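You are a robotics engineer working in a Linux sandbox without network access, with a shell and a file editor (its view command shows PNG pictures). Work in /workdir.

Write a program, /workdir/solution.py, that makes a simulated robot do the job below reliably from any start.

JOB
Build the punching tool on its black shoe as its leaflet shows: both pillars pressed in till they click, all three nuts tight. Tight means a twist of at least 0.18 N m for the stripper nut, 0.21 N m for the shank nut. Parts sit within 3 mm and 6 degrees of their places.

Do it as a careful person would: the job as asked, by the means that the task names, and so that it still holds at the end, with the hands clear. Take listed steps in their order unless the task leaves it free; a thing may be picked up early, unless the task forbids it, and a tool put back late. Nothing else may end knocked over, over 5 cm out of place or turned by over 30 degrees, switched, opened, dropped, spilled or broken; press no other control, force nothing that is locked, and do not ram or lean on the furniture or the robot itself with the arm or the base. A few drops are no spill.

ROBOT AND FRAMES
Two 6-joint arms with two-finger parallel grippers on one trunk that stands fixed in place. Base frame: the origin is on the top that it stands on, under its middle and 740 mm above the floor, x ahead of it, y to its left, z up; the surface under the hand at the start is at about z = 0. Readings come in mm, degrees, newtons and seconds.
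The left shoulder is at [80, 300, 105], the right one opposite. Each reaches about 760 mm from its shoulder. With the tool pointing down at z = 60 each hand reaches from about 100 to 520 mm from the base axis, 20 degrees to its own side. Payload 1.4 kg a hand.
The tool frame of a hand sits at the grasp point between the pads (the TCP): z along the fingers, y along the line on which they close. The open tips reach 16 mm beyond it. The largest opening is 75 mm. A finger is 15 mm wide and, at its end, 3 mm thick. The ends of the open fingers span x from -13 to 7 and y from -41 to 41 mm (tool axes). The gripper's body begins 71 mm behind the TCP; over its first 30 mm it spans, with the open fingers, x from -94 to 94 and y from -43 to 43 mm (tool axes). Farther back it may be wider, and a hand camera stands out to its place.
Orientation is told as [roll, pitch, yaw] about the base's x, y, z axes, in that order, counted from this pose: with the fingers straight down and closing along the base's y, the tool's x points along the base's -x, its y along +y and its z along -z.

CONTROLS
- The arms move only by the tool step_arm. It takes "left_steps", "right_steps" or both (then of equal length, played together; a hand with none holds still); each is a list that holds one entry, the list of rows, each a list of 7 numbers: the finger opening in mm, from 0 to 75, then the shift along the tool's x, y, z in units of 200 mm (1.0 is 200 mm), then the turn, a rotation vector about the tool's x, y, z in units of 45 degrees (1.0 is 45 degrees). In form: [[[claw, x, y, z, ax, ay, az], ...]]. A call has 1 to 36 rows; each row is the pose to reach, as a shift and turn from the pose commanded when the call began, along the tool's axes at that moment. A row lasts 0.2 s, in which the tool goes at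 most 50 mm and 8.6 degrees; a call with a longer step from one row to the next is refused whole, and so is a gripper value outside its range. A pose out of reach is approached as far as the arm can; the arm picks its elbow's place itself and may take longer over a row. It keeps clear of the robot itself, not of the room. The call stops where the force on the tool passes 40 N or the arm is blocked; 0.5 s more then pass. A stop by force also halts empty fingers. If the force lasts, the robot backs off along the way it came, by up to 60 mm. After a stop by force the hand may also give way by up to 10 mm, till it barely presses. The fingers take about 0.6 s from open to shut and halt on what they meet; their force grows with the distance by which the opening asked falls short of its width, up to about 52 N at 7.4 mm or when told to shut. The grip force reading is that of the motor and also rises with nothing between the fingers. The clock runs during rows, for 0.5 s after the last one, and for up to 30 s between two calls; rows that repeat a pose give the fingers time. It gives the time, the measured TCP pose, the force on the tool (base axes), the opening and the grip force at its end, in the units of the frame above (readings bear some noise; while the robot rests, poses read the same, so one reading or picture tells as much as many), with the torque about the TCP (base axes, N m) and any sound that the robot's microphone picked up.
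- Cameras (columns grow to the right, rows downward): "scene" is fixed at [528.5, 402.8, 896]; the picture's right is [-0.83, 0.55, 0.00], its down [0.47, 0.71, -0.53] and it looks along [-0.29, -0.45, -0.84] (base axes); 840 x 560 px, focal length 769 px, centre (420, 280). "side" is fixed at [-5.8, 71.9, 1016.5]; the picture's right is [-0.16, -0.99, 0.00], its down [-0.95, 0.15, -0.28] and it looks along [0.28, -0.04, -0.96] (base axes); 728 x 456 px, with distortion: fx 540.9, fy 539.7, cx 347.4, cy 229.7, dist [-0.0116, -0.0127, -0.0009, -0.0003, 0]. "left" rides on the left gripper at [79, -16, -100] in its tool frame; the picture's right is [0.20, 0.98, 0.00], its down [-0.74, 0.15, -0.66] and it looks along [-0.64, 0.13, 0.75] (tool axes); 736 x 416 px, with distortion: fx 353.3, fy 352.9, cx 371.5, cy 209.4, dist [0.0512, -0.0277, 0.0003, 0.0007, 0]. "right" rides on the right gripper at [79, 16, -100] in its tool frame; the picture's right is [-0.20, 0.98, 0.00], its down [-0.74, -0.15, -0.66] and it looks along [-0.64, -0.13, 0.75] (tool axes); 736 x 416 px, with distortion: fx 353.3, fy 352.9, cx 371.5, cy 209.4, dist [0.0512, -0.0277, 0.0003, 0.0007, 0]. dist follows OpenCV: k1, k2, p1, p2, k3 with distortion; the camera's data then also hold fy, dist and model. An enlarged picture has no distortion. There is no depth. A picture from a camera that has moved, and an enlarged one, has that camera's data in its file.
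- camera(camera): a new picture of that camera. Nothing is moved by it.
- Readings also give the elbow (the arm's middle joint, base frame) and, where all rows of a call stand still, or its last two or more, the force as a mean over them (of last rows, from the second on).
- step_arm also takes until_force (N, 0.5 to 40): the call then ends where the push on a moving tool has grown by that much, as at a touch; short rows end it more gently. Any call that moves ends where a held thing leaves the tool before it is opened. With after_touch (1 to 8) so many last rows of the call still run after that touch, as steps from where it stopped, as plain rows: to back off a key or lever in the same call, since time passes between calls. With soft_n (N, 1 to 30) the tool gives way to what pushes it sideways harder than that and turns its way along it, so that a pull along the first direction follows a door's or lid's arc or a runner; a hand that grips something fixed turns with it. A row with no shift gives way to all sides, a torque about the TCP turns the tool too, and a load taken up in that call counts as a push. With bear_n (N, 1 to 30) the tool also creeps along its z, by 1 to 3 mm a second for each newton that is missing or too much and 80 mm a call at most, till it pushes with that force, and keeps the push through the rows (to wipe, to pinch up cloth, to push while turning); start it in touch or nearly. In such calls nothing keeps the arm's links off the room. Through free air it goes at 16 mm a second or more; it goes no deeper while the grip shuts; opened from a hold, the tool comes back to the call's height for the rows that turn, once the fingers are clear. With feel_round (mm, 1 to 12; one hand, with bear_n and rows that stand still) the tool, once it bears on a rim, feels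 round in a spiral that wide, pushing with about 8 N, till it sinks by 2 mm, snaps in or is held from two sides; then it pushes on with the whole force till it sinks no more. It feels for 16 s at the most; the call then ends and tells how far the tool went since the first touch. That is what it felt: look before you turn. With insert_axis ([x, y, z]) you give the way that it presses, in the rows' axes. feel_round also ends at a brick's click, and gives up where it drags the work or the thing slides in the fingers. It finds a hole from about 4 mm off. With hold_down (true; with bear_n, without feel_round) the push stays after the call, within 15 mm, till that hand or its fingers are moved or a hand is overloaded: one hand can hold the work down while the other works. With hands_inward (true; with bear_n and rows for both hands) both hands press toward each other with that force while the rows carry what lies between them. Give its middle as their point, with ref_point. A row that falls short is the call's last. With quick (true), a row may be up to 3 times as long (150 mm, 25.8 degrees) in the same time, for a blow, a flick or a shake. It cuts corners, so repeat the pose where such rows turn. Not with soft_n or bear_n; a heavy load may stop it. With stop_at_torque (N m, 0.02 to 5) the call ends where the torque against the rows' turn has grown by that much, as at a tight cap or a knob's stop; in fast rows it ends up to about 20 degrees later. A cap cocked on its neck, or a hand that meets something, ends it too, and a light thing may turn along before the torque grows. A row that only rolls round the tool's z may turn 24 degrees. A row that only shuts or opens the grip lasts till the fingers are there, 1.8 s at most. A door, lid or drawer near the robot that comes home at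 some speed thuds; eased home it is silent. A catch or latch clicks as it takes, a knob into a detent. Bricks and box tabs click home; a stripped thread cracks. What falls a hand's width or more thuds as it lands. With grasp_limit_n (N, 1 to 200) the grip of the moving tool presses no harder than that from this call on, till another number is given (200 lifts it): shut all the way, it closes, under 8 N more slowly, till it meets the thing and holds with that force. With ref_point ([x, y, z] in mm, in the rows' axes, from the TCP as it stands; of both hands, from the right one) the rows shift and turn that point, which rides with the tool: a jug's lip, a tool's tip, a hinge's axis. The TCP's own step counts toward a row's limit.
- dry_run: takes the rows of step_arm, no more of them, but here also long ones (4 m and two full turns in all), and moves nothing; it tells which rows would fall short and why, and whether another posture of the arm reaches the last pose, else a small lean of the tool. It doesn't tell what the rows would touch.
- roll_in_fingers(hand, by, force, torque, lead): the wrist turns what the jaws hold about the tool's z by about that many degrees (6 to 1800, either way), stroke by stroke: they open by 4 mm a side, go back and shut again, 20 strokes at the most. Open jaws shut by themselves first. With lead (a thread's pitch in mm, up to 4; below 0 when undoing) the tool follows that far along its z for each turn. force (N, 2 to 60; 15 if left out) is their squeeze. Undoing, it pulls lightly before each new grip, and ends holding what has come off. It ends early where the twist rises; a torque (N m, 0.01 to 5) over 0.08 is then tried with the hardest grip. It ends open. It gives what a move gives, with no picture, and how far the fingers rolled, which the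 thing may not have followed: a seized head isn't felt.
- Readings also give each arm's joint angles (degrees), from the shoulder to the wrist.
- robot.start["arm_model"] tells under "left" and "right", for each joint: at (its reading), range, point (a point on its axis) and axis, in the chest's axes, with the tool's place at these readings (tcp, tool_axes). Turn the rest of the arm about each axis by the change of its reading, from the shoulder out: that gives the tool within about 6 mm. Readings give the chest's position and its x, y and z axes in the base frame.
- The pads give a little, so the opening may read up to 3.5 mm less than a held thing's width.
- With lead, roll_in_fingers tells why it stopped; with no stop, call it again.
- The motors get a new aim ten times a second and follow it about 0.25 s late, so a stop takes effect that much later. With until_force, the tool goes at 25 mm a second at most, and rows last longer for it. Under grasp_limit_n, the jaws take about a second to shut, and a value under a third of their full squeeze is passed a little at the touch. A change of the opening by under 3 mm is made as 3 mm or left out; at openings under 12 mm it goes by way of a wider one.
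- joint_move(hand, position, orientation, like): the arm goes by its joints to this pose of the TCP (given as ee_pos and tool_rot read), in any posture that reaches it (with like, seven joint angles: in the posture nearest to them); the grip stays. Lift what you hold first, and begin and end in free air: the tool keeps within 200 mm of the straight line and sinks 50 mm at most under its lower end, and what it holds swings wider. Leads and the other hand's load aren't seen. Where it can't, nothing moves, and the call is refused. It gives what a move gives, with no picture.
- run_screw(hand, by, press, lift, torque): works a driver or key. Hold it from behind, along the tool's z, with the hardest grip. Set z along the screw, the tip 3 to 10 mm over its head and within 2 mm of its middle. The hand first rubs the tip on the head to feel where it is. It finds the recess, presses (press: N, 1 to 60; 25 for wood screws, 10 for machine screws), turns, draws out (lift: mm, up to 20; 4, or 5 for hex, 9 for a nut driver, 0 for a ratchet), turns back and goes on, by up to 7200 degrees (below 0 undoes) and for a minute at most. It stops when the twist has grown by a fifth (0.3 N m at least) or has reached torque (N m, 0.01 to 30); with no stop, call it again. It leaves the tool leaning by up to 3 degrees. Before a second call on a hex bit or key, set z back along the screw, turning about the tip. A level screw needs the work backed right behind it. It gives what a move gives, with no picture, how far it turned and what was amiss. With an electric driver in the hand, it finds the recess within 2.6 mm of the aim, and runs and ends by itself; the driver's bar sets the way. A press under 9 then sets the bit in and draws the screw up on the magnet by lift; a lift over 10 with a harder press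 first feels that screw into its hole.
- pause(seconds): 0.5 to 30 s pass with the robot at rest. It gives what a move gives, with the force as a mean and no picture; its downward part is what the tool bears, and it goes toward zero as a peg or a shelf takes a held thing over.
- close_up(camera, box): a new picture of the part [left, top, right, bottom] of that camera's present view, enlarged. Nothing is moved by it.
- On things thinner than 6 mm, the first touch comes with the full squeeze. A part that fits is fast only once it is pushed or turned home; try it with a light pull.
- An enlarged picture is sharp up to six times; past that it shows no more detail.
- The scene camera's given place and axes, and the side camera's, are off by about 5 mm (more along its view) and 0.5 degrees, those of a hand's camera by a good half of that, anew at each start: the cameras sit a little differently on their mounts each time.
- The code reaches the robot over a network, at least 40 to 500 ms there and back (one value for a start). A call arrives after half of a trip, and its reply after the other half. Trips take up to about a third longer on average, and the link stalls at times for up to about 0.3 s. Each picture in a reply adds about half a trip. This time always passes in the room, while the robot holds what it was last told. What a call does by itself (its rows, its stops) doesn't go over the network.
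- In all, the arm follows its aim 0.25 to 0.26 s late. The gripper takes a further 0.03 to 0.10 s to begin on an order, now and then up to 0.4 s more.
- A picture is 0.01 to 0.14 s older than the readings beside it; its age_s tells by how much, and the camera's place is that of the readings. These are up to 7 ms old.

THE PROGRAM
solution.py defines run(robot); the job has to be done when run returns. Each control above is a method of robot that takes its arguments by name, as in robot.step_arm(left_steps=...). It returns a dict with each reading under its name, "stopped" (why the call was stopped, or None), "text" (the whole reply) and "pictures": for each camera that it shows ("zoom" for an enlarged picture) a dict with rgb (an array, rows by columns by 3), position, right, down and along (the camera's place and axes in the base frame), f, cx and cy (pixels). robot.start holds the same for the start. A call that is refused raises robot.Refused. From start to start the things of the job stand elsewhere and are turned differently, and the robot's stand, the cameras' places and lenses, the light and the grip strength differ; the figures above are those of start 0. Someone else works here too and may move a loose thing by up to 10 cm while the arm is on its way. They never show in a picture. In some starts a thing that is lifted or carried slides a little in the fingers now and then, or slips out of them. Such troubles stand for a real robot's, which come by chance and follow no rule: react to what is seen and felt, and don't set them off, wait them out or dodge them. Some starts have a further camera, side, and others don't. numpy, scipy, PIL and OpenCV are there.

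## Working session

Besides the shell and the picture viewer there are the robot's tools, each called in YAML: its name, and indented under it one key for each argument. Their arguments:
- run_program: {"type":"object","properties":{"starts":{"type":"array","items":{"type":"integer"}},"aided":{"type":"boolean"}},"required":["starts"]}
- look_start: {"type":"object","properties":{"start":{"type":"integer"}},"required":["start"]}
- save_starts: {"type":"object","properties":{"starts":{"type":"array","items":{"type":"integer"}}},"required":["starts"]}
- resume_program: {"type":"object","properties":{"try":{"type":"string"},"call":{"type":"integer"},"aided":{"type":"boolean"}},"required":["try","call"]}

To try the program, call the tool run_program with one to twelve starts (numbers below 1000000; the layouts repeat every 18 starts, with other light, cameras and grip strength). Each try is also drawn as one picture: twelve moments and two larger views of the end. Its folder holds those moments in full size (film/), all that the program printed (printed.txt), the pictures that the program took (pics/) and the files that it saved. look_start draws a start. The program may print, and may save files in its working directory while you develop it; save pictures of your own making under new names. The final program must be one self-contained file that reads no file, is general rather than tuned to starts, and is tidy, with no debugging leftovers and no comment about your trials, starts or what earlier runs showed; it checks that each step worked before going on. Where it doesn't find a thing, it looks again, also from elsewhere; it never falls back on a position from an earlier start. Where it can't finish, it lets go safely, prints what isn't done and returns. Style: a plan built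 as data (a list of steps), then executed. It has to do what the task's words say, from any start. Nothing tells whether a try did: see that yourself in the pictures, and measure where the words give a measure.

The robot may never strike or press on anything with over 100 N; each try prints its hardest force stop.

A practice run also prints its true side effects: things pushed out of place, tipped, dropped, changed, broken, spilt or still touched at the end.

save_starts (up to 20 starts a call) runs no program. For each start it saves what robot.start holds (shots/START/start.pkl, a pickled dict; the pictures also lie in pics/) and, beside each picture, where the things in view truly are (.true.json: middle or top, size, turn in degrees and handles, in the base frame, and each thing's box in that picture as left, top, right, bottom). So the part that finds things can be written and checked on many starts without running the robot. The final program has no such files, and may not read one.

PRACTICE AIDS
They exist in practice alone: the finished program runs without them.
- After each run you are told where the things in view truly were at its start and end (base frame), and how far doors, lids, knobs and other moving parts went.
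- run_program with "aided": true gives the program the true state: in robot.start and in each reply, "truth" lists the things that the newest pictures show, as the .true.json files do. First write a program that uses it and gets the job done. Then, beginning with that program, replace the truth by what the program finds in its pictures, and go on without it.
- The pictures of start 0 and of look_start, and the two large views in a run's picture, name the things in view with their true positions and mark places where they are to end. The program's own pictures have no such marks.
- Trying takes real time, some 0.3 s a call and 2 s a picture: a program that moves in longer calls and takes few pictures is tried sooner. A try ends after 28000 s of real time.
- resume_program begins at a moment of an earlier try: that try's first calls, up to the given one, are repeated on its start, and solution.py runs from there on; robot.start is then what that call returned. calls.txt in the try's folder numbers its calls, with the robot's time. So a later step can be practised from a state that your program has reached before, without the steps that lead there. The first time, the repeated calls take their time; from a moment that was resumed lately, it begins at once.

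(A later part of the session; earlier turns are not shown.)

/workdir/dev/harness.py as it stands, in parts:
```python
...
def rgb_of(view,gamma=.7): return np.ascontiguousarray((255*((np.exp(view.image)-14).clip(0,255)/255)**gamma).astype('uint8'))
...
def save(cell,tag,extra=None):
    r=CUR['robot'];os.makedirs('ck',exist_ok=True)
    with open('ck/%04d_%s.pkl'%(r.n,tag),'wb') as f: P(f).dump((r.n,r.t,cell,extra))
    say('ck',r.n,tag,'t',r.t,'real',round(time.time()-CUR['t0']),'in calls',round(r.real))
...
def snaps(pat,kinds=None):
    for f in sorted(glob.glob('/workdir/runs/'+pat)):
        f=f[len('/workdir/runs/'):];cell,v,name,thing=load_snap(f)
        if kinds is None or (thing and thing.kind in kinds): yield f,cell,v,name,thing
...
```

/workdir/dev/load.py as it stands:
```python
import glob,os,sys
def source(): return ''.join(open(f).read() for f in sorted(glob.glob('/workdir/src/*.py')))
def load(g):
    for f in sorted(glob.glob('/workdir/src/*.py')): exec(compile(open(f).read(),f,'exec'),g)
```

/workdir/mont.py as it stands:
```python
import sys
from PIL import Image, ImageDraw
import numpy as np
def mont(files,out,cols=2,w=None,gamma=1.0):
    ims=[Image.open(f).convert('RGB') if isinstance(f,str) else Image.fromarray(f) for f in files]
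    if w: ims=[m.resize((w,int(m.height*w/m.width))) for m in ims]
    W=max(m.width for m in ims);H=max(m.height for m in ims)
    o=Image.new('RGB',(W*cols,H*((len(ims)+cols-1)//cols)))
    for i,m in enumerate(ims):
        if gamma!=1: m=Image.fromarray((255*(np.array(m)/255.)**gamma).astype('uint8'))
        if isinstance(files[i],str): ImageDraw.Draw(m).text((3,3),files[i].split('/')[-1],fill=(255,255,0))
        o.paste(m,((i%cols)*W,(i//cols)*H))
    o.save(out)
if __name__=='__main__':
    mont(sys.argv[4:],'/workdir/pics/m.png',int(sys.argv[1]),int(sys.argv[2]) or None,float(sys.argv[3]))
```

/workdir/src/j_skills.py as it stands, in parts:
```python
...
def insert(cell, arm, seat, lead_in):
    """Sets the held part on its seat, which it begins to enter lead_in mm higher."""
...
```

```bash
cd /workdir; cat src/b_shape.py src/d_view.py; cat dev/harness.py
```

```text
# ---------------------------------------------------------------- shapes

class Shape:
    """A body of cones and convex hulls, with the edges that a camera can see on it."""

    def __init__(self, pitch=2.):
        self.pitch = pitch
        self.cones, self.hulls = [], []
        self.points, self.tangents, self.bulges = np.zeros((0, 3)), np.zeros((0, 3)), np.zeros(0)
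        self.corners = np.zeros((0, 3))

    def add_edge(self, points, tangents, bulge=0.):
        """With a bulge, the points are the middle of a round wire, and its outline is the edge."""
        self.bulges = np.r_[self.bulges, np.full(len(points), bulge)]
        self.points = np.vstack([self.points, points])
        self.tangents = np.vstack([self.tangents, np.broadcast_to(tangents, points.shape)])
        return self

    def spaced(self, a, b):
        count = max(2, int(norm(b - a) / self.pitch))
        return a + np.outer((np.arange(count) + .5) / count, b - a)

    def line(self, *corners):
        corners = np.array(corners, float)
        for a, b in zip(corners, corners[1:]):
            self.add_edge(self.spaced(a, b), unit(b - a))
        return self

    def ring(self, radius, z, x=0., y=0., bulge=0.):
        angle = np.linspace(0, 2 * np.pi, max(14, int(7 * radius / self.pitch)), endpoint=False)
        cos, sin = np.cos(angle), np.sin(angle)
        return self.add_edge(np.c_[x + radius * cos, y + radius * sin, z + 0 * cos],
                             np.c_[-sin, cos, 0 * cos], bulge)

    def lathe(self, profile, x=0., y=0., rings=None):
        """A turned body from (radius, z) pairs; rings picks the pairs that show as an edge."""
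        for k, (radius, z) in enumerate(profile):
            if rings is None or k in rings:
                self.ring(radius, z, x, y)
            box = [(x + i * radius, y + j * radius, z) for i in (-1, 1) for j in (-1, 1)]
            self.corners = np.vstack([self.corners, box])
        self.cones += [(x, y, z0, r0, z1, r1)
                       for (r0, z0), (r1, z1) in zip(profile, profile[1:]) if z1 > z0]
        return self

    def hull(self, corners):
        corners = np.array(corners, float)
        self.hulls.append(np.unique(ConvexHull(corners).equations.round(5), axis=0))
        self.corners = np.vstack([self.corners, corners])
        return self

    def block(self, low, high, edges=True):
        corners = np.array(list(itertools.product(*zip(low, high))), float)
        for a, b in itertools.combinations(corners, 2):
            if edges and np.sum(a != b) == 1:
                self.line(a, b)
        return self.hull(corners)

    def hides(self, eye, points, swell=0.):
        """Which points the body hides from the eye, all in the body's own frame."""
        hidden = np.zeros(len(points), bool)
        way = eye - points
        with np.errstate(divide='ignore', invalid='ignore'):
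            for planes in self.hulls:
                outside = points @ planes[:, :3].T + planes[:, 3] - swell
                rate = way @ planes[:, :3].T + 1e-9
                cut = -outside / rate
                hidden |= (np.where(rate < 0, cut, 0).max(1).clip(0)
                           < np.where(rate > 0, cut, 1).min(1).clip(None, 1))
            for x, y, z0, r0, z1, r1 in self.cones:
                ends = (np.array([[z0 - swell], [z1 + swell]]) - points[:, 2]) / (way[:, 2] + 1e-9)
                first, last = ends.min(0).clip(0), ends.max(0).clip(None, 1)
                slope = (r1 - r0) / (z1 - z0)
                dx, dy = points[:, 0] - x, points[:, 1] - y
                radius, growth = r0 + swell + slope * (points[:, 2] - z0), slope * way[:, 2]
                a = way[:, 0] ** 2 + way[:, 1] ** 2 - growth ** 2
                b = dx * way[:, 0] + dy * way[:, 1] - radius * growth
                t = np.stack([first, last, np.clip(-b / a, first, last)])
                inside = a * t * t + 2 * b * t + dx * dx + dy * dy - radius ** 2 < 0
                hidden |= (first < last) & inside.any(0)
        return hidden

    def edges(self, eye):
        """Points and tangents of the edges and outlines that are in view of the eye."""
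        points = [self.points + self.bulges[:, None] * unit(np.cross(self.tangents, eye - self.points))]
        tangents = [self.tangents]
        for x, y, z0, r0, z1, r1 in self.cones:
            cos = (r0 + (r1 - r0) * (eye[2] - z0) / (z1 - z0)) / (np.hypot(eye[0] - x, eye[1] - y) + 1e-9)
            for sign in (-1, 1) if abs(cos) < 1 and z1 - z0 > 2.5 else ():
                angle = np.arctan2(eye[1] - y, eye[0] - x) + sign * np.arccos(cos)
                a, b = (np.array([x + r * np.cos(angle), y + r * np.sin(angle), z])
                        for r, z in ((r0, z0), (r1, z1)))
                points.append(self.spaced(a, b))
                tangents.append(np.broadcast_to(unit(b - a), points[-1].shape))
        points, tangents = np.vstack(points), np.vstack(tangents)
        seen = ~self.hides(eye, points, -.2)
        return points[seen], tangents[seen]

    def distance(self, points):
        """Distance of the points from the body (a lower bound near corners), below 0 inside."""
        out = np.full(points.shape[:-1], np.inf)
        for planes in self.hulls:
            out = np.minimum(out, (points @ planes[:, :3].T + planes[:, 3]).max(-1))
        for x, y, z0, r0, z1, r1 in self.cones:
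            radial = np.hypot(points[..., 0] - x, points[..., 1] - y) - max(r0, r1)
            axial = abs(points[..., 2] - (z0 + z1) / 2) - (z1 - z0) / 2
            out = np.minimum(out, np.where((radial > 0) & (axial > 0), np.hypot(radial, axial),
                                           np.maximum(radial, axial)))
        return out


# ---------------------------------------------------------------- pictures and fitting shapes to them

class Lens:
    """A camera without its picture. pose is the camera's: x right, y down, z ahead."""

    def __init__(self, picture):
        self.f, self.centre = picture['f'], np.array([picture['cx'], picture['cy']]) - .5
        self.size = np.array(picture['rgb'].shape[1::-1])
        axes = np.array([picture['right'], picture['down'], picture['along']]).T
        self.pose = self.given = pose_of(Rotation.from_matrix(axes).as_matrix(), picture['position'])
        self.screens = []  # (shape, its pose from the camera, margin) of the robot's own parts

    def project(self, points):
        """Pixels of points that are given in the camera's frame."""
        return self.f * points[..., :2] / np.maximum(points[..., 2:], 1.) + self.centre

    def box_round(self, points, margin):
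        """The part of the picture, for a close-up, that holds the points and margin mm round them."""
        pixels = self.project(points)
        low, high = pixels.min(0).clip(0, self.size), pixels.max(0).clip(0, self.size)
        span = high - low + 2 * margin * self.f / max(np.median(points[:, 2]), 50)
        half = self.size / 2 * np.clip((span / self.size).max(), 1 / 6, 1)
        middle = ((low + high) / 2).clip(half, self.size - half)
        return np.rint(np.r_[middle - half, middle + half]).astype(int).tolist()

    def shows(self, points, screens=(), border=3, whole=False):
        pixels = self.project(points)
        seen = (points[:, 2] > 10) & ((pixels > border) & (pixels < self.size - 1 - border)).all(1)
        for shape, pose, margin in () if whole else [*self.screens, *screens]:
            if seen.any():
                back = inv(pose)
                seen[seen] = ~shape.hides(back[:3, 3], carry(back, points[seen]), margin)
        return seen

    def outline(self, shape, pose, screens=(), whole=False):
        """The visible edge points of a shape at a pose (from the camera), their pixels and normals."""
        points, tangents = shape.edges(inv(pose)[:3, 3])
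        ahead = carry(pose, points)
        seen = slice(None) if whole else self.shows(ahead, screens)
        points, ahead, tangents = points[seen], ahead[seen], tangents[seen] @ pose[:3, :3].T
        along = tangents[:, :2] - ahead[:, :2] * tangents[:, 2:] / ahead[:, 2:]
        keep = norm(along, axis=1) > .25
        return points[keep], ahead[keep], unit(along[keep, ::-1] * [-1, 1])


def cells_of(pixels, scale, chart):
    """Rows and columns of the pixels in a chart that has cells of scale x scale pixels and a rim of one cell."""
    cells = np.rint((pixels - scale // 2) / scale + 1).astype(int)
    return cells[..., 1].clip(0, chart.shape[0] - 1), cells[..., 0].clip(0, chart.shape[1] - 1)


class View(Lens):
    """One picture, free of distortion."""

    def __init__(self, picture):
        super().__init__(picture)
        rgb = picture['rgb']
        if picture.get('dist') is not None:
            lens = np.array([[self.f, 0, self.centre[0]], [0, picture['fy'], self.centre[1]], [0, 0, 1]])
            plain = lens.copy()
            plain[1, 1] = self.f
            rgb = cv2.undistort(rgb, lens, np.array(picture['dist'], float), None, plain)
        self.image = np.log(rgb.astype(np.float32) + 14)
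        self.answers = {}

    def find_edges(self, pixels, normals, reach):
        """For each pixel, the offset along its normal to the likeliest edge, and that edge's clearness."""
        stride = max(1., reach / 14)
        count = int(np.ceil(reach / stride)) + 3
        image = self.blurred(.6 * round(stride) + .15)
        offsets = np.arange(-count, count + 1) * stride
        grid = (pixels[:, None, None] + offsets[:, None, None] * normals[:, None, None]
                + np.arange(-3, 4)[:, None] * stride * (normals[:, ::-1] * [1, -1])[:, None, None])
        grid = grid.reshape(len(pixels), -1, 2).astype(np.float32)
        samples = cv2.remap(image, grid, None, cv2.INTER_LINEAR, borderMode=cv2.BORDER_REPLICATE)
        profile = samples.reshape(len(pixels), len(offsets), -1, 3).mean(2)
        slope = norm(profile[:, 2:] - profile[:, :-2], axis=2)
        before, middle, after = slope[:, :-2], slope[:, 1:-1], slope[:, 2:]
        floor = max(.045, 2.2 * np.percentile(slope, 30))
        clear = np.where((middle >= before) & (middle > after), middle ** 2 / (middle ** 2 + floor ** 2), 0)
        offsets = offsets[2:-2]
        best = np.argmax(clear * middle ** .25 * np.exp(-.7 * (offsets / reach) ** 2), 1)
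        pick = np.arange(len(pixels)), best
        bend = np.minimum(before[pick] - 2 * middle[pick] + after[pick], -1e-6)
        return offsets[best] + stride * np.clip((before[pick] - after[pick]) / (2 * bend), -.5, .5), clear[pick]

    def blurred(self, sigma):
        if sigma not in self.answers:
            self.answers[sigma] = cv2.GaussianBlur(self.image, (0, 0), sigma)
        return self.answers[sigma]

    def has_colour(self, colour, zoom):
        """A chart of the pixels that have this colour; steel also has to shine out of its surroundings."""
        red, green, blue = cv2.split(self.blurred(1.15))
        tints = np.dstack([green, red - green, green - blue])
        off = tints - np.median(tints[:len(tints) // 2:5, ::5], (0, 1)) - colour
        same = (abs(off[..., 0]) < .65) & (norm(off[..., 1:], axis=2) < .1 + .3 * norm(colour[1:]))
        if colour is STEEL:
            same &= cv2.morphologyEx(green, cv2.MORPH_TOPHAT, np.ones((int(28 * zoom),) * 2)) > .14
        return np.pad(same.astype(np.float32), 1)

    def edge_maps(self, scale):
        """How clearly an edge runs through each cell of scale x scale pixels, for 8 directions."""
        if ('edges', scale) not in self.answers:
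            image = cv2.GaussianBlur(self.image, (0, 0), .55 * scale + .25)
            image = image[scale // 2::scale, scale // 2::scale]
            gx, gy = (cv2.Sobel(image, cv2.CV_32F, k, 1 - k) / 4 for k in (1, 0))
            floor = max(.08, 2.5 * float(np.median(norm(gx, axis=2))))
            maps = []
            for angle in np.arange(8) * np.pi / 8:
                cos, sin = np.float32(np.cos(angle)), np.float32(np.sin(angle))
                across = ((gx * cos + gy * sin) ** 2).sum(2)
                along = ((gy * cos - gx * sin) ** 2).sum(2)
                clear = (across - 2 * along).clip(0) / (across + along + floor ** 2)
                maps.append(np.pad(clear - .5 * cv2.blur(clear, (11, 11)), 1))
            self.answers['edges', scale] = np.array(maps, np.float32)
        return self.answers['edges', scale]

    def edge_score(self, pixels, normals, scale):
        """Looks up the edge maps; pixels outside the picture count as no edge."""
        direction = np.rint(np.arctan2(normals[..., 1], normals[..., 0]) * 8 / np.pi).astype(int) % 8
        maps = self.edge_maps(scale)
        return maps[direction, *cells_of(pixels, scale, maps[0])]

    def best_slide(self, outlines, reach):
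        """The shift in the picture, of up to reach pixels, that lays the outlines best on its edges."""
        pixels = self.project(np.vstack([o[1] for o in outlines]))
        normals = np.vstack([o[2] for o in outlines])
        if len(pixels) < 8:
            return np.zeros(2)
        thin, scale = 1 + len(pixels) // 260, int(np.clip(reach // 22, 2, 6))
        steps = np.arange(-int(reach / scale), int(reach / scale) + 1) * scale
        slides = np.stack(np.meshgrid(steps, steps), -1).reshape(-1, 2)
        score = self.edge_score(pixels[::thin] + slides[:, None], normals[::thin], scale).mean(1)
        return slides[np.argmax(score * (1 - .2 * (norm(slides, axis=1) / reach) ** 2))].astype(float)


class Sighting:
    """A shape in a view; place(x) gives its pose from the camera for the unknowns x."""

    def __init__(self, view, shape, screens, place):
        self.view, self.shape, self.place, self.screens = view, shape, place, screens
        self.support, self.count = 0., 0

    def outline(self, x):
        return self.view.outline(self.shape, self.place(x), self.screens)

    def equations(self, x, reach, slide=None):
        """Rows of the linearised fit in mm: their gradients, misses and clearness."""
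        view, pose = self.view, self.place(x)
        points, ahead, normals = self.outline(x)
        self.count, self.support = len(points), 0.
        if len(points) < 4:
            return np.zeros((0, len(x))), np.zeros(0), np.zeros(0), np.zeros(0)
        size = ahead[:, 2] / view.f
        if slide is None:
            miss, clear = view.find_edges(view.project(ahead), normals, max(2., reach / np.median(size)))
        else:
            miss, clear = normals @ slide, np.ones(len(points))
        push = np.c_[normals, -np.sum(normals * ahead[:, :2], 1) / ahead[:, 2]] @ pose[:3, :3]
        back = inv(pose)
        change = np.array([back @ self.place(x + step) - np.eye(4) for step in np.eye(len(x)) * 1e-5]) * 1e5
        twist = np.c_[change[:, :3, 3], change[:, 2, 1], change[:, 0, 2], change[:, 1, 0]]
        self.support = float(np.mean(clear * (abs(miss) < np.maximum(1.2, .5 / size))))
        return np.c_[push, np.cross(points, push)] @ twist.T, miss * size, clear, np.hypot(.2, .5 * size)


NARROW = (3., 2., 1.2, .8, .6)
WIDE = (6., 4.5, *NARROW)


def fit(sightings, start, spread, search=0., reaches=NARROW):
    """Moves the unknowns till the shapes lie on the pictures' edges.

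    spread is how uncertain the start is (deviations or a covariance), search how far in mm the
    shapes may lie from it in the pictures. Gives the unknowns and their covariance.
    """
    start = np.array(start, float)
    prior = inv(np.diag(np.square(spread)) if np.ndim(spread) == 1 else spread)
    x, known = start, prior
    for reach in ([None] if search else []) + list(reaches):
        slides = {}
        for view in {s.view for s in sightings} if reach is None else ():
            outlines = [s.outline(x) for s in sightings if s.view is view]
            depths = np.concatenate([o[1][:, 2] for o in outlines])
            if len(depths):
                slides[view] = view.best_slide(outlines, search * view.f / np.median(depths))
        rows = [s.equations(x, reach, slides.get(s.view)) for s in sightings]
        share = np.concatenate([np.full(len(r[1]), 25 / (25 + len(r[1]))) for r in rows])
        gradient, miss, clear, noise = (np.concatenate(column) for column in zip(*rows))
        step = np.zeros(len(x))
        for narrowing in (1., .6, .4, .3):
            scale = np.maximum(noise, (reach or 8.) * narrowing)
            left = miss - gradient @ step
            weight = share * clear / (1 + (left / scale) ** 2) ** 2 / np.maximum(noise, .4 * scale) ** 2
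            known = prior + gradient.T @ (weight[:, None] * gradient)
            step = np.linalg.solve(known, prior @ (start - x) + gradient.T @ (weight * miss))
        x = x + step
    for sighting in sightings:
        sighting.equations(x, .6)
    return x, inv(known)



class FixedCamera:
    def __init__(self, robot, name):
        self.name, self.lens = name, Lens(robot.start['pictures'][name])
        self.eye = self.lens.given

    def locate(self, view):
        view.pose = self.eye
"""Practice only: logging proxy, overlays, checkpoints, truth."""
import sys,pickle,json,glob,time,os,io
sys.path.insert(0,'/workdir/dev');sys.path.insert(0,'/workdir')
from load import load
load(globals())
from mont import mont
from PIL import Image
np.set_printoptions(suppress=True,linewidth=200,precision=2)
LOG=None;G=globals()
def log(*a):
    global LOG
    if LOG is None: LOG=open('log.txt','a')
    print(*a,file=LOG,flush=True)
def say(*a): print(*a,flush=True);log('>>',*a)
class Proxy:
    def __init__(s,robot): s.r=robot;s.start=robot.start;s.Refused=robot.Refused;s.n=0;s.truth=[];s.t=robot.start.get('time_s',0);s.last=robot.start;s.real=0
    def __getattr__(s,name):
        f=getattr(s.r,name)
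        def call(**kw):
            t=time.time();r=f(**kw);s.n+=1;s.real+=time.time()-t
            if 'truth' in r and r.get('pictures'): s.truth=r['truth']
            if 'time_s' in r:
                s.t=r['time_s'];s.last=r;h=kw.get('hand') or ('left' if 'left_steps' in kw else 'right')
                extra=[l for l in r['text'].split('\n') if not l.startswith(('time_s','left_','right_','chest')) and 'joints allow' not in l]
                log(s.n,name,h,'t',s.t,'rows',len(kw.get(h+'_steps',[[]])[0]),{k:v for k,v in kw.items() if 'steps' not in k and k not in('hand','position','orientation')} or '',r[h+'_ee_pos'],r[h+'_tool_rot'],'F',r[h+'_force'],'T',r[h+'_ft_torque'],'w',r[h+'_width'],r[h+'_grip_force'],r['stopped'] or '',' | '.join(extra))
            else: log(s.n,name,kw)
            return r
        return call
KINDS={k.name:k for k in G.values() if isinstance(k,Kind)}
NAMES={'die shoe':SHOE,'die spring':SPRING,'round die':DIE,'stripper bar':BAR,'punch plate':PLATE,'round punch':PUNCH,'guide pillar':PILLAR,'stripper nut':NUT,'shank nut':SHANK}
def true_pose(t):
    k=NAMES[t['name']];c=t['centre'];yaw=t['yaw']*DEG
    if t['tilt']>45:
        p=on_table(k.lying,0,0,yaw+(np.pi if k is SHANK else 0));m=p[:3,:3]@k.middle+p[:3,3];return shift(c[0]-m[0],c[1]-m[1])@p
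    return shift(c[0],c[1],t['foot_top_z'][0])@turn('z',yaw+(np.pi/2 if k is BAR else 0))
def truth_things(truth):
    out=[Thing(NAMES[t['name']],true_pose(t)) for t in truth if t['name'] in NAMES]
    p=[t for t in out if t.kind is PUNCH][0].pose[:3,3]
    return out+[Thing(RACK,on_table(RACK.standing,p[0],p[1],np.pi/2)),Thing(LEAFLET,shift(p[0]+115,p[1]-199)),Thing(LEAFLET,shift(p[0]+112,p[1]+395))]
def layout_truth(n):
    T={}
    for f in glob.glob(f'/workdir/shots/{n%18}/pics/*.true.json'):
        for t in json.load(open(f))['things']: T[(t['name'],tuple(t['centre']))]=t
    return list(T.values())
def start_number(): return int(os.getcwd().split('start')[-1].split('_')[0])
def rgb_of(view,gamma=.7): return np.ascontiguousarray((255*((np.exp(view.image)-14).clip(0,255)/255)**gamma).astype('uint8'))
def draw(im,view,shape,pose,screens=(),col=(0,255,0)):
    p,a,n=view.outline(shape,pose,screens)
    for u in view.project(a): cv2.circle(im,(int(u[0]*16),int(u[1]*16)),14,col,-1,cv2.LINE_AA,4)
    return im
CUR={}
def watch():
    f0=G['fit']
    def fit(sightings,start,*a,**k):
        x,C=f0(sightings,start,*a,**k)
        if CUR.get('mute'): return x,C
        os.makedirs('fits',exist_ok=True);n=CUR['robot'].n
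        for v in {s.view for s in sightings}:
            im=CUR['im'] if CUR.get('view') is v else rgb_of(v)
            for s in sightings:
                if s.view is v: draw(im,v,s.shape,s.place(x),s.screens)
            CUR['im'],CUR['view']=im,v
            Image.fromarray(im).save('fits/%04d.jpg'%n,quality=88)
        pickle.dump([(s.view.pose,s.place(x),s.support,next((k.name for k in KINDS.values() if k.shape is s.shape),None),s.view.screens[0][1] if s.view.screens else None) for s in sightings],open('fits/%04d.pkl'%n,'ab'))
        log('   fit',x[:3],np.degrees(x[3:6]),'sd',np.sqrt(np.diag(C))[:3],'sup',[(round(s.support,2),s.count) for s in sightings])
        return x,C
    G['fit']=fit
    s0=Cell.snap
    def snap(cell,camera,*a,**k):
        v=s0(cell,camera,*a,**k);os.makedirs('snaps',exist_ok=True);w=copy.copy(v);w.image=None;w.answers={}
        jpg=cv2.imencode('.png',np.rint(np.exp(v.image)-14).clip(0,255).astype('uint8'))[1] if CUR.get('keep',True) else None
        with open('snaps/%04d_%s.pkl'%(CUR['robot'].n,sys._getframe(1).f_code.co_name),'wb') as f: P(f).dump((cell,w,jpg,camera.name,CUR.get('subject')))
        return v
    Cell.snap=snap
    l0=Cell.look_at
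    def look_at(cell,arm,thing,*a,**k):
        CUR['subject']=thing;m=thing.middle;r=l0(cell,arm,thing,*a,**k);log('LOOK',thing.kind.name,m,thing.middle-m,r,thing.propped);CUR['subject']=None;return r
    Cell.look_at=look_at
    c0=Cell.check_seat
    def check_seat(cell,arm,thing,lead_in):
        CUR['subject']=thing;r=c0(cell,arm,thing,lead_in);log('SEAT',thing.kind.name,r,thing.seat is not None);CUR['subject']=None;return r
    Cell.check_seat=check_seat
    n0=G['next_leg']
    def next_leg(*a):
        t=time.time();l=n0(*a);log('LEG',l.thing.kind.name,l.arm.name,'tilt',round(l.grasp.tilt/DEG),'cost',round(l.cost,1),'seat' if l.end.seat is not None else l.end.pose[:3,3],'%.0fs'%(time.time()-t));return l
    G['next_leg']=next_leg
    m0=Cell.settle
    def settle(*a):
        m=CUR.get('mute');CUR['mute']=True;r=m0(*a);CUR['mute']=m;log('   settle',round(r[0],2));return r
    Cell.settle=settle
class P(pickle.Pickler):
    def persistent_id(s,o):
        if isinstance(o,Proxy): return 'robot'
        if isinstance(o,Kind): return o.name
class U(pickle.Unpickler):
    def persistent_load(s,p): return CUR.get('robot') if p=='robot' else KINDS[p]
    def find_class(s,m,n): return G[n] if n in G and m in('harness','__main__','builtins','dbg') and isinstance(G[n],type) else super().find_class(m,n)
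def save(cell,tag,extra=None):
    r=CUR['robot'];os.makedirs('ck',exist_ok=True)
    with open('ck/%04d_%s.pkl'%(r.n,tag),'wb') as f: P(f).dump((r.n,r.t,cell,extra))
    say('ck',r.n,tag,'t',r.t,'real',round(time.time()-CUR['t0']),'in calls',round(r.real))
def restore(path):
    n,t,cell,extra=U(open(glob.glob('/workdir/runs/'+path)[0],'rb')).load()
    if CUR.get('robot'): CUR['robot'].n=n
    for a in cell.arms: a.__dict__.setdefault('heard','')
    cell.__dict__.setdefault('anchor',levelled(cell.shoe) if hasattr(cell.shoe,'propped') else None)
    for t in cell.things: t.__dict__.setdefault('propped',False)
    return cell,extra
def load_snap(path):
    cell,v,png,name,thing=U(open(glob.glob('/workdir/runs/'+path)[0],'rb')).load()
    v.image=np.log(cv2.imdecode(png,1).astype(np.float32)+14);return cell,v,name,thing
def begin(robot):
    CUR['robot']=Proxy(robot);CUR['t0']=time.time();watch();return CUR['robot']
def off(arm,goal): 
    e=inv(goal)@arm.tool;return np.r_[arm.tool[:3,3]-goal[:3,3],np.degrees(step_of(e)[3:])]
def gauge(c,T):
    S=[t for t in T if t.kind is SHOE][0].pose
    if S[:2,0]@c.shoe.pose[:2,0]<0: S=S@turn('z',np.pi)
    return c.shoe.pose@inv(S)
def report(c,T):
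    Gg=gauge(c,T);o=['G%s'%np.rint(step_of(Gg)[[0,1,5]]*[1,1,573]).astype(int)]
    for t in c.things:
        L=[x for x in T if x.kind is t.kind]
        if L and t.kind is not SHOE and t.seat is None:
            x=min(L,key=lambda x:norm(x.middle-t.middle));d=t.middle-Thing(t.kind,Gg@x.pose).middle
            o.append('%s%s%s%s'%(t.kind.name.split()[-1][:5] if t.kind is not SHANK else 'shank','P'*int(t.propped),np.rint(d).astype(int),'' if t.upright else 'a%d'%(angle_between(t.pose[:3,2],x.pose[:3,2])/DEG)))
    return ' '.join(o)
def judged(v,shape,pose,screens=(),im=None,gamma=.7):
    im=rgb_of(v,gamma) if im is None else im
    p,a,n=v.outline(shape,inv(v.pose)@pose,screens)
    if len(p)<2: return im
    size=a[:,2]/v.f;px=v.project(a);miss,clear=v.find_edges(px,n,max(2.,.6/np.median(size)));ok=clear*(abs(miss)<np.maximum(1.2,.5/size))
    for u,k in zip(px,ok): cv2.circle(im,(int(u[0]*16),int(u[1]*16)),18,(int(255*(1-k)),int(255*k),0),-1,cv2.LINE_AA,4)
    return im
def snaps(pat,kinds=None):
    for f in sorted(glob.glob('/workdir/runs/'+pat)):
        f=f[len('/workdir/runs/'):];cell,v,name,thing=load_snap(f)
        if kinds is None or (thing and thing.kind in kinds): yield f,cell,v,name,thing
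def true_for(f,cell,thing):
    T=truth_things(layout_truth(int(f.split('start')[1].split('/')[0].split('_')[0])));Gg=gauge(cell,T)
    return min([Thing(t.kind,Gg@t.pose) for t in T if t.kind is thing.kind],key=lambda t:norm(t.middle-thing.middle))

import traceback
def drive(robot,ck=None,first=0,last=99):
    robot=begin(robot);CUR['keep']=True
    if ck: cell,first=restore(ck)
    else: cell=Cell(robot)
    notes=[]
    for k,step in list(enumerate(PLAN))[first:last]:
        log('STEP',k,step.what)
        for attempt in range(ATTEMPTS):
            try:
                if attempt: G['recover'](cell)
                step.action(cell,*step.arguments);break
            except (Trouble,robot.Refused) as e:
                say('!',k,robot.n,str(e)[:100],'/'.join(f.name for f in traceback.extract_tb(e.__traceback__)[1:5]))
                os.makedirs('ck',exist_ok=True)
                with open('ck/%04d_trouble.pkl'%robot.n,'wb') as f: P(f).dump((robot.n,robot.t,cell,k))
        else:
            say('GAVE UP at',k,step.what)
            with contextlib.suppress(Trouble,robot.Refused): G['recover'](cell)
            return cell
        os.makedirs('ck',exist_ok=True)
        with open('ck/%04d_s%02d.pkl'%(robot.n,k+1),'wb') as f: P(f).dump((robot.n,robot.t,cell,k+1))
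        log('ck',robot.n,k+1,'t',robot.t,'real',round(time.time()-CUR['t0']))
        if k==1: log(report(cell,truth_things(layout_truth(start_number()))))
    say('DONE t',robot.t,'real',round(time.time()-CUR['t0']));return cell
```

```bash
cd /workdir; cat dev/lg.sh; ls runs/027_start19/ck; dev/lg.sh 027_start19 116 162 230
```

```text
#!/bin/bash
# usage: lg.sh run from to
awk -v a=$2 -v b=$3 '/^[0-9]+ /{n=$1} n>=a&&n<=b' /workdir/runs/$1/log.txt | sed -E "s/, .insert_axis.: \[[^]]*\]//; s/ step_arm//; s/\{'camera': //; s/ T \[[^]]*\]//; s/ sd \[[^]]*\]//; s/the commanded pose is now the measured one//" | cut -c1-${4:-190}
0038_s01.pkl
0042_trouble.pkl
0103_s02.pkl
0120_s03.pkl
0123_trouble.pkl
0130_trouble.pkl
0139_trouble.pkl
0152_trouble.pkl
0160_trouble.pkl
116 left t 221.2 rows 9 {'bear_n': 4, 'grasp_limit_n': 200} [290.9, -20.0, 42.4] [0.6, -0.6, -74.7] F [0.8, -1.2, 4.4] w 26.7 56.3  
117 left t 222.2 rows 1  [290.8, -19.9, 42.4] [0.6, -0.6, -74.7] F [0.8, -0.5, 2.0] w 36.8 0.1  
118 joint_move left t 223.0 rows 0  [291.0, -18.4, 41.6] [0.5, -0.3, -74.6] F [-4.0, 3.3, -1.1] w 36.8 0.0  
119 left t 224.8 rows 6  [291.6, -19.0, 94.4] [0.6, -0.4, -74.8] F [-1.3, 2.9, -1.2] w 36.8 0.1  
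120 close_up 'left', 'box': [179, 0, 578, 225]}
   fit [-1.14  0.56 -0.22] [ 0.13  0.06 -0.02] sup [(0.79, 347), (0.81, 158)]
   fit [-0.18  0.14  1.09] [-0.14 -0.05  0.  ] sup [(0.82, 160)]
   fit [-0.35  0.47 -2.07] [-0.09 -0.05 -0.  ] sup [(0.84, 160)]
   fit [-0.5   0.78 -5.17] [-0.09 -0.04  0.  ] sup [(0.83, 162)]
   fit [-0.36  0.46 -2.58] [-0.13 -0.1  -0.  ] sup [(0.51, 170)]
SEAT die True True
ck 120 3 t 224.8 real 335
STEP 3 lay the stripper bar on the studs
LEG stripper bar right tilt 0 cost 3.5 seat 0s
121 left t 229.2 rows 16  [219.2, 362.6, 226.7] [2.2, -43.2, 18.3] F [0.4, 1.7, 1.9] w 36.8 0.0  
122 right t 233.1 rows 17  [10.9, -180.2, 79.3] [3.3, -3.2, 63.8] F [0.5, 0.5, -0.5] w 39.1 0.0  right hand out of reach, approached as far as the arm can: row 16 (row 16: the arm would meet the robot's body; short by 17.0 mm and 
123 joint_move right t 233.8 rows 0  [11.0, -180.1, 79.3] [3.3, -3.1, 63.8] F [-0.1, 0.4, -0.4] w 39.1 0.0  
>> ! 3 123 the right arm was stopped on its way (None) mount/take/travel
124 joint_move left t 234.6 rows 0  [219.5, 362.4, 226.4] [2.1, -43.0, 18.4] F [0.5, -0.9, -0.5] w 36.8 0.0  
125 joint_move right t 235.4 rows 0  [11.0, -180.1, 79.3] [3.3, -3.1, 63.8] F [-0.1, 0.7, -0.8] w 39.1 0.0  
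126 right t 239.1 rows 15  [214.4, -352.1, 219.3] [3.5, -40.5, -24.9] F [0.3, 3.0, -2.3] w 39.1 0.1  
LEG stripper bar right tilt 0 cost 3.5 seat 0s
127 right t 243.2 rows 17  [-14.6, -205.9, 65.9] [0.8, 0.4, 74.3] F [1.1, 1.2, 2.0] w 39.1 0.0  
128 close_up 'right', 'box': [150, 0, 591, 249]}
   settle 0.77
LOOK stripper bar [ -17.6  -206.22    5.52] [0.45 4.95 0.17] True False
129 right t 245.1 rows 6  [-13.8, -200.3, 30.9] [0.8, 0.3, 73.7] F [-0.4, -0.2, 0.6] w 39.1 0.1  right hand out of reach, approached as far as the arm can: row 5 (row 5: the arm would meet the robot's body; short by 6.0 mm and 0.0
130 right t 246.1 rows 1 {'grasp_limit_n': 200} [-13.7, -200.7, 30.7] [0.8, 0.3, 74.1] F [-0.9, 0.6, 0.1] w 0.0 43.8  
>> ! 3 130 the fingers missed the stripper bar mount/take
131 joint_move left t 246.9 rows 0  [219.7, 362.1, 226.4] [2.1, -43.0, 18.3] F [0.3, 0.7, -0.1] w 36.8 0.1  
132 joint_move right t 247.7 rows 0  [-13.7, -200.7, 30.7] [0.8, 0.3, 74.1] F [-0.4, -0.5, -0.2] w 0.0 43.7  
133 right t 248.9 rows 3  [-13.6, -201.0, 56.2] [0.7, 0.4, 74.3] F [1.1, 0.4, -1.6] w 0.0 44.1  
134 right t 252.9 rows 17  [216.5, -353.7, 219.1] [3.7, -40.3, -25.0] F [1.3, 2.2, 0.7] w 0.0 44.3  
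LEG stripper bar right tilt 0 cost 3.5 seat 0s
135 right t 257.0 rows 17  [-15.5, -200.9, 67.2] [0.9, 0.3, 73.7] F [0.2, -2.1, -1.6] w 39.1 0.0  
136 close_up 'right', 'box': [148, 0, 588, 249]}
   settle 0.78
LOOK stripper bar [ -17.15 -201.27    5.68] [-0.05 -0.42  0.08] True False
137 right t 258.9 rows 6  [-15.7, -203.4, 27.8] [0.7, 0.1, 74.0] F [0.3, -1.5, 0.4] w 39.1 0.0  right hand out of reach, approached as far as the arm can: row 5 (row 5: the arm would meet the robot's body; short by 3.0 mm and 0.0 
138 right t 259.9 rows 1 {'grasp_limit_n': 200} [-15.5, -203.5, 27.5] [0.6, 0.2, 73.9] F [-0.7, 0.0, 0.4] w 25.2 57.8  
139 right t 260.8 rows 3  [-16.8, -205.2, 54.8] [1.0, 0.7, 73.9] F [1.3, 0.7, -2.6] w 0.0 44.1 stopped in row 3 (right hand): the held thing left the tool;  stopped in row 3 (right hand): the held thing left the tool; the commande
>> ! 3 139 the stripper bar has slipped out of the fingers mount/take/slide/follow
140 joint_move left t 261.6 rows 0  [219.7, 361.9, 226.2] [2.1, -43.0, 18.3] F [1.2, 0.3, -0.6] w 36.8 0.0  
141 joint_move right t 262.4 rows 0  [-17.0, -204.7, 54.6] [1.1, 0.7, 73.8] F [-0.4, 0.5, -0.6] w 0.0 44.0  
142 right t 266.6 rows 17  [213.2, -352.4, 218.5] [3.4, -40.3, -24.7] F [-0.6, -0.7, -2.2] w 0.0 43.5  
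143 right t 270.2 rows 14  [47.6, -61.0, 142.6] [15.2, 30.7, 3.3] F [1.6, 0.7, 1.0] w 0.0 44.4  
144 close_up 'right', 'box': [0, 0, 736, 416]}
145 right t 271.5 rows 3  [-29.3, -121.7, 159.0] [18.5, 33.8, 0.9] F [2.7, 1.4, 2.6] w 0.0 43.8  
146 close_up 'right', 'box': [0, 0, 736, 416]}
147 right t 273.4 rows 3  [5.3, -149.4, 110.1] [29.7, 20.8, 9.4] F [0.1, 0.5, 1.1] w 0.0 43.7  
148 close_up 'right', 'box': [92, 80, 336, 218]}
   settle 0.8
LOOK stripper bar [ -12.5 -200.     5. ] [ 0.97 -1.95  0.2 ] True False
LEG stripper bar right tilt 0 cost 4.8 seat 0s
149 right t 276.8 rows 12  [-10.3, -202.4, 65.2] [0.7, 0.5, 72.1] F [1.4, -1.9, -2.1] w 34.0 0.0  
150 close_up 'right', 'box': [149, 0, 588, 248]}
   settle 0.79
LOOK stripper bar [ -11.53 -201.95    5.2 ] [-1.82  0.24  0.6 ] True False
151 right t 278.7 rows 6  [-11.1, -203.1, 34.1] [0.9, 0.3, 71.9] F [-0.2, 0.2, 0.2] w 34.0 0.0  right hand out of reach, approached as far as the arm can: row 5 (row 5: the arm would meet the robot's body; short by 10.0 mm and 0.0
152 right t 279.7 rows 1 {'grasp_limit_n': 200} [-10.8, -202.6, 34.0] [1.0, 0.2, 71.8] F [-0.5, -0.4, 0.6] w 0.0 43.4  
>> ! 3 152 the fingers missed the stripper bar mount/take
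153 joint_move left t 280.5 rows 0  [219.7, 362.0, 226.2] [2.1, -43.0, 18.3] F [-0.4, 0.1, 0.1] w 36.8 0.0  
154 joint_move right t 281.3 rows 0  [-10.9, -202.7, 34.1] [1.0, 0.3, 71.9] F [0.0, 0.3, -0.7] w 0.0 43.9  
155 right t 282.5 rows 3  [-10.8, -203.8, 59.7] [0.8, 0.4, 71.9] F [-0.3, -0.1, -0.6] w 0.0 43.6  
156 right t 286.4 rows 16  [214.9, -353.3, 219.0] [3.7, -40.3, -25.0] F [1.0, 2.2, 1.5] w 0.0 43.7  
LEG stripper bar right tilt 0 cost 4.2 seat 0s
157 right t 290.5 rows 17  [-12.1, -202.1, 67.5] [1.0, 0.0, 72.1] F [1.4, -0.3, -0.3] w 34.0 0.2  
158 close_up 'right', 'box': [149, 0, 586, 247]}
   settle 0.79
LOOK stripper bar [ -13.35 -201.72    5.79] [-0.18 -0.2  -0.06] True False
159 right t 292.4 rows 6  [-12.1, -201.2, 29.2] [0.7, 0.2, 71.9] F [0.3, -0.4, 1.4] w 34.0 0.1  right hand out of reach, approached as far as the arm can: row 5 (row 5: the arm would meet the robot's body; short by 4.0 mm and 0.0 
160 right t 293.4 rows 1 {'grasp_limit_n': 200} [-11.9, -201.6, 28.7] [0.7, 0.2, 71.8] F [0.0, -0.7, 0.7] w 0.0 43.6  
>> ! 3 160 the fingers missed the stripper bar mount/take
>> GAVE UP at 3 lay the stripper bar on the studs
161 joint_move left t 294.2 rows 0  [219.7, 361.9, 226.2] [2.1, -43.0, 18.3] F [-0.1, -0.1, -0.4] w 36.8 0.0  
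162 joint_move right t 295.0 rows 0  [-11.9, -201.7, 28.8] [0.7, 0.2, 71.8] F [-0.1, -0.3, -0.2] w 0.0 43.4  
```

```bash
cd /workdir; ls runs/027_start34/ck; dev/lg.sh 027_start34 410 432 230
```

```text
0038_s01.pkl
0094_s02.pkl
0112_s03.pkl
0129_s04.pkl
0145_s05.pkl
0195_s06.pkl
0211_s07.pkl
0266_s08.pkl
0285_s09.pkl
0295_s10.pkl
0335_s11.pkl
0345_s12.pkl
0364_s13.pkl
0381_s14.pkl
0397_s15.pkl
0420_trouble.pkl
0431_trouble.pkl
0442_trouble.pkl
0451_trouble.pkl
0460_trouble.pkl
410 left t 948.9 rows 27 {'bear_n': 4, 'grasp_limit_n': 200} [341.9, -11.2, 112.6] [3.1, 31.5, 74.7] F [2.7, -0.1, 4.2] w 13.4 53.6  
411 left t 950.0 rows 1  [342.3, -10.4, 111.6] [2.9, 31.0, 74.7] F [1.1, -0.6, 1.4] w 23.5 0.0  
412 joint_move left t 951.1 rows 0  [343.0, -9.9, 111.8] [2.9, 31.1, 74.7] F [-0.9, -0.5, -1.0] w 23.5 0.0  
413 left t 953.2 rows 6  [346.7, 6.1, 157.2] [3.1, 30.9, 75.2] F [0.1, -0.8, -0.7] w 23.5 0.1  
414 close_up 'left', 'box': [120, 5, 573, 261]}
   fit [-0.37  0.18  1.56] [ 0.05 -0.45 -0.02] sup [(0.97, 108), (0.85, 164), (0.6, 120), (0.74, 15), (0.4, 26), (0.65, 57), (0.0, 0), (0.0, 0), (0.55, 34), (0.67, 40), (0.0, 0)]
   fit [-0.21  0.13  0.16] [-0.1  -0.19 -0.  ] sup [(0.56, 98)]
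   fit [-0.32  0.18  0.14] [-0.09  0.01 -0.  ] sup [(0.59, 120)]
   fit [-0.28  0.12  0.37] [0.   0.01 0.  ] sup [(0.59, 119)]
   fit [-0.15 -0.06 -0.09] [0.1  0.06 0.  ] sup [(0.6, 120)]
   fit [-0.05 -0.21  0.01] [0.2  0.08 0.  ] sup [(0.61, 120)]
   fit [ 0.11 -0.43 -0.02] [0.37 0.16 0.  ] sup [(0.52, 119)]
   fit [ 0.38 -0.68 -0.53] [0.48 0.34 0.  ] sup [(0.52, 118)]
   fit [ 0.78 -0.62 -0.28] [0.41 0.58 0.  ] sup [(0.5, 117)]
   fit [ 1.92 -0.38  2.61] [0.32 1.44 0.  ] sup [(0.74, 111)]
   fit [ 2.05 -0.41  0.64] [0.29 1.38 0.  ] sup [(0.7, 111)]
   fit [ 2.1  -0.42 -1.41] [0.29 1.37 0.  ] sup [(0.7, 111)]
   fit [ 2.05 -0.45 -0.65] [0.31 1.36 0.  ] sup [(0.7, 111)]
   fit [ 1.13 -0.29 -0.27] [0.21 0.74 0.  ] sup [(0.47, 116)]
   fit [ 0.65 -0.61 -0.51] [0.41 0.54 0.  ] sup [(0.49, 117)]
   fit [ 0.45 -0.59 -0.34] [0.42 0.52 0.  ] sup [(0.49, 117)]
   fit [ 0.85 -0.57 -0.69] [0.42 0.69 0.  ] sup [(0.49, 115)]
SEAT punch True False
LEG punch left tilt 38 cost 4.7 seat 0s
415 left t 956.5 rows 2  [352.4, 9.4, 193.1] [5.8, 38.0, 76.8] F [-4.6, 1.0, -2.1] w 35.5 0.0  
416 close_up 'left', 'box': [264, 94, 450, 199]}
   settle 0.84
LOOK punch [348.25 -21.83 107.67] [ 3.73  4.51 10.06] True True
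LEG punch left tilt 38 cost 4.9 seat 0s
417 left t 958.6 rows 1  [356.2, 14.1, 201.1] [5.1, 38.8, 76.6] F [-1.5, 0.0, -1.8] w 35.5 0.0  
418 close_up 'left', 'box': [265, 95, 452, 201]}
   settle 0.8
LOOK punch [351.98 -17.32 117.73] [0.86 1.02 3.24] True True
419 left t 961.4 rows 5  [350.9, -3.6, 163.4] [5.3, 39.5, 76.1] F [2.1, 0.8, 3.0] w 35.5 0.1  
420 left t 962.7 rows 1 {'grasp_limit_n': 200} [351.1, -3.5, 161.6] [5.6, 39.5, 76.3] F [-0.5, -0.1, 0.8] w 0.0 41.8  
>> ! 15 420 the fingers missed the punch mount/take
421 joint_move left t 963.8 rows 0  [351.3, -3.3, 161.7] [5.6, 39.5, 76.3] F [0.3, -0.5, 0.3] w 0.0 41.4  
422 left t 965.3 rows 3  [355.1, 6.5, 181.3] [5.8, 39.5, 76.6] F [-2.3, 0.8, -1.5] w 0.0 42.3  
423 left t 966.8 rows 3  [357.3, 15.6, 203.3] [5.8, 39.4, 76.6] F [-4.1, -0.2, -1.6] w 0.0 41.9  
424 joint_move right t 968.0 rows 0  [218.6, -356.3, 222.2] [0.4, -40.9, -18.2] F [0.6, 0.6, 0.6] w 53.7 0.1  
425 left t 972.1 rows 16  [201.0, 351.4, 218.5] [0.1, -37.1, 19.7] F [-0.5, -0.4, 0.9] w 0.0 41.4  
LEG punch left tilt 38 cost 4.9 seat 0s
426 left t 978.9 rows 28  [329.7, -9.4, 203.7] [-3.1, 33.7, -168.9] F [-1.0, 3.1, -1.6] w 35.0 0.1  
427 close_up 'left', 'box': [269, 93, 449, 195]}
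   settle 0.84
LOOK punch [352.84 -16.3  120.97] [-8.31 -2.88  1.54] True True
LEG punch left tilt 38 cost 4.8 seat 0s
428 left t 980.9 rows 1  [320.8, -13.4, 202.6] [-2.7, 35.2, -169.0] F [-0.8, 4.0, -3.3] w 35.0 0.0  
429 close_up 'left', 'box': [265, 93, 447, 196]}
   settle 0.8
LOOK punch [344.53 -19.18 122.52] [-2.77 -1.02 -0.33] True True
430 left t 983.5 rows 5  [337.2, -8.8, 158.9] [-2.4, 36.0, -168.1] F [-1.0, 4.7, -2.4] w 35.0 0.0  
431 left t 984.8 rows 1 {'grasp_limit_n': 200} [337.2, -9.4, 156.9] [-2.5, 36.1, -168.6] F [1.1, -2.2, -0.2] w 0.0 41.4  
>> ! 15 431 the fingers missed the punch mount/take
432 joint_move left t 985.9 rows 0  [336.9, -9.7, 156.8] [-2.5, 36.1, -168.6] F [-0.2, 0.2, 0.5] w 0.0 41.6  
```

```bash
cd /workdir; dev/lg.sh 027_start34 397 410 200; cat > dev/t19.py <<'E'
import sys;sys.path.insert(0,'/workdir/dev')
from harness import *
ims=[]
for pat in sys.argv[1:]:
    for f,cell,v,name,thing in snaps(pat):
        im=rgb_of(v);cv2.putText(im,f.split('/')[-1],(5,20),0,.6,(255,0,0),2);p='/tmp/s%d.png'%len(ims);Image.fromarray(im).save(p);ims.append(p)
mont(ims,2 if len(ims)<7 else 3,700 if len(ims)<7 else 520,1)
E
cat mont.py; OMP_NUM_THREADS=1 python dev/t19.py '027_start34/snaps/040[6-9]*' '027_start34/snaps/041[468]*'
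```

```text
397 close_up 'right', 'box': [115, 0, 613, 282]}
   fit [ 0.06  0.35 -0.42] [ 0.34 -0.01 -0.11] sup [(0.99, 66), (0.81, 168), (0.5, 45), (0.57, 80), (0.61, 54), (0.0, 0), (0.0, 0), (0.75, 16), (0.49, 49), (0.0, 0)]
   fit [-0.14  0.19  0.89] [ 0.2   0.39 -0.12] sup [(0.8, 172)]
   fit [-0.23  0.33 -2.68] [ 0.38  0.41 -0.14] sup [(0.77, 176)]
   fit [-0.31  0.47 -6.24] [ 0.56  0.43 -0.17] sup [(0.76, 177)]
   fit [-0.27 -0.27 -0.25] [ 0.08 -0.1  -0.25] sup [(0.5, 179)]
   fit [-0.6  -0.31  0.88] [ 0.33  0.4  -0.13] sup [(0.55, 202)]
   fit [-0.53 -0.27 -2.27] [ 0.07 -0.1  -0.1 ] sup [(0.56, 200)]
   fit [-0.47 -0.27 -5.33] [ 0.32  0.11 -0.33] sup [(0.54, 202)]
   fit [-0.69 -0.64 -1.83] [ 0.06 -0.02 -0.21] sup [(0.41, 186)]
   fit [-0.94 -0.59 -2.42] [-0.02 -0.13 -0.18] sup [(0.39, 184)]
   fit [-0.91 -0.95 -0.83] [ 0.01 -0.11 -0.14] sup [(0.38, 172)]
   fit [-1.26 -0.75 -1.97] [ 0.02 -0.1  -0.11] sup [(0.38, 168)]
SEAT punch plate True True
ck 397 15 t 920.3 real 1249
STEP 15 drop the punch through the plate
LEG punch left tilt 30 cost 4.0 seat 0s
398 right t 925.2 rows 11  [218.9, -356.0, 222.1] [0.5, -40.8, -18.1] F [-0.4, 2.4, -2.8] w 53.7 0.1  
399 left t 929.1 rows 15  [350.5, 164.9, 123.4] [3.8, 31.0, 90.5] F [0.9, 0.9, 1.4] w 35.4 0.0  
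400 close_up 'left', 'box': [275, 95, 446, 192]}
   settle 0.91
LOOK punch [356.27 144.17  36.62] [ 0.91 -1.4   0.5 ] True False
401 left t 931.8 rows 6  [350.1, 149.0, 77.9] [4.2, 30.9, 91.0] F [1.5, 1.0, 0.5] w 35.4 0.0  
402 left t 933.1 rows 1 {'grasp_limit_n': 200} [350.1, 148.4, 77.3] [4.0, 30.9, 90.7] F [0.5, 0.0, 1.0] w 13.6 54.4  
403 left t 934.8 rows 3  [349.2, 149.8, 119.8] [4.7, 30.8, 91.1] F [-0.1, 0.7, -1.5] w 13.6 53.9  
404 close_up 'left', 'box': [282, 141, 435, 228]}
   fit [ 0.03  1.98 -0.52] [0.23 0.07 0.47] sup [(0.93, 64)]
   fit [-2.07  2.01 -3.37] [ 0.18 -6.03  0.42] sup [(0.95, 62)]
405 left t 938.2 rows 8  [342.2, -11.6, 179.6] [4.6, 29.7, 75.0] F [-4.8, 3.4, -3.4] w 13.6 54.1  
406 close_up 'left', 'box': [138, 39, 542, 268]}
   fit [-0.12  2.01 -0.37] [0.2  0.02 0.41] sup [(0.74, 63)]
   fit [-1.75  1.98 -3.27] [ 0.18 -5.47  0.42] sup [(0.77, 63)]
   fit [-0.33 -1.03  1.5 ] [ 0.03 -0.26 -0.12] sup [(0.96, 104), (0.87, 146), (0.45, 42), (0.49, 23), (0.64, 69), (0.0, 0), (0.0, 0), (0.78, 22), (0.48, 25), (0.0, 0)]
407 left t 940.3 rows 1  [343.4, -10.1, 174.1] [4.3, 29.9, 75.0] F [2.8, -1.5, 2.5] w 13.6 54.2  
408 close_up 'left', 'box': [133, 35, 549, 270]}
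   fit [-0.12  2.01 -0.37] [0.2  0.03 0.41] sup [(0.73, 63)]
   fit [-1.69  1.98 -3.29] [ 0.18 -5.4   0.41] sup [(0.72, 64)]
   fit [ 0.19 -0.39  1.24] [-0.02 -0.3  -0.09] sup [(0.98, 103), (0.89, 139), (0.36, 37), (0.54, 22), (0.69, 66), (0.0, 0), (0.0, 0), (0.71, 22), (0.44, 25), (0.0, 0)]
409 left t 942.6 rows 1  [343.8, -9.5, 168.1] [4.5, 29.8, 75.2] F [2.9, -0.9, 0.6] w 13.6 53.8  
410 left t 948.9 rows 27 {'bear_n': 4, 'grasp_limit_n': 200} [341.9, -11.2, 112.6] [3.1, 31.5, 74.7] F [2.7, -0.1, 4.2] w 13.4 53.6  
import sys
from PIL import Image, ImageDraw
import numpy as np
def mont(files,out,cols=2,w=None,gamma=1.0):
    ims=[Image.open(f).convert('RGB') if isinstance(f,str) else Image.fromarray(f) for f in files]
    if w: ims=[m.resize((w,int(m.height*w/m.width))) for m in ims]
    W=max(m.width for m in ims);H=max(m.height for m in ims)
    o=Image.new('RGB',(W*cols,H*((len(ims)+cols-1)//cols)))
    for i,m in enumerate(ims):
        if gamma!=1: m=Image.fromarray((255*(np.array(m)/255.)**gamma).astype('uint8'))
        if isinstance(files[i],str): ImageDraw.Draw(m).text((3,3),files[i].split('/')[-1],fill=(255,255,0))
        o.paste(m,((i%cols)*W,(i//cols)*H))
    o.save(out)
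if __name__=='__main__':
    mont(sys.argv[4:],'/workdir/pics/m.png',int(sys.argv[1]),int(sys.argv[2]) or None,float(sys.argv[3]))Traceback (most recent call last):
  File "/workdir/dev/t19.py", line 7, in <module>
    mont(ims,2 if len(ims)<7 else 3,700 if len(ims)<7 else 520,1)
    ~~~~^^^^^^^^^^^^^^^^^^^^^^^^^^^^^^^^^^^^^^^^^^^^^^^^^^^^^^^^^
  File "/workdir/mont.py", line 6, in mont
    if w: ims=[m.resize((w,int(m.height*w/m.width))) for m in ims]
               ~~~~~~~~^^^^^^^^^^^^^^^^^^^^^^^^^^^^^
    im = self.im.resize(size, resample, box)
ValueError: height and width must be > 0
```

```bash
cd /workdir; sed -i "s#^mont(ims.*#mont(ims,'/workdir/pics/m.png',2 if len(ims)<7 else 3,700 if len(ims)<7 else 520)#" dev/t19.py; OMP_NUM_THREADS=1 python dev/t19.py '027_start34/snaps/040[6-9]*' '027_start34/snaps/041[468]*'
```

```text
(no output)
```

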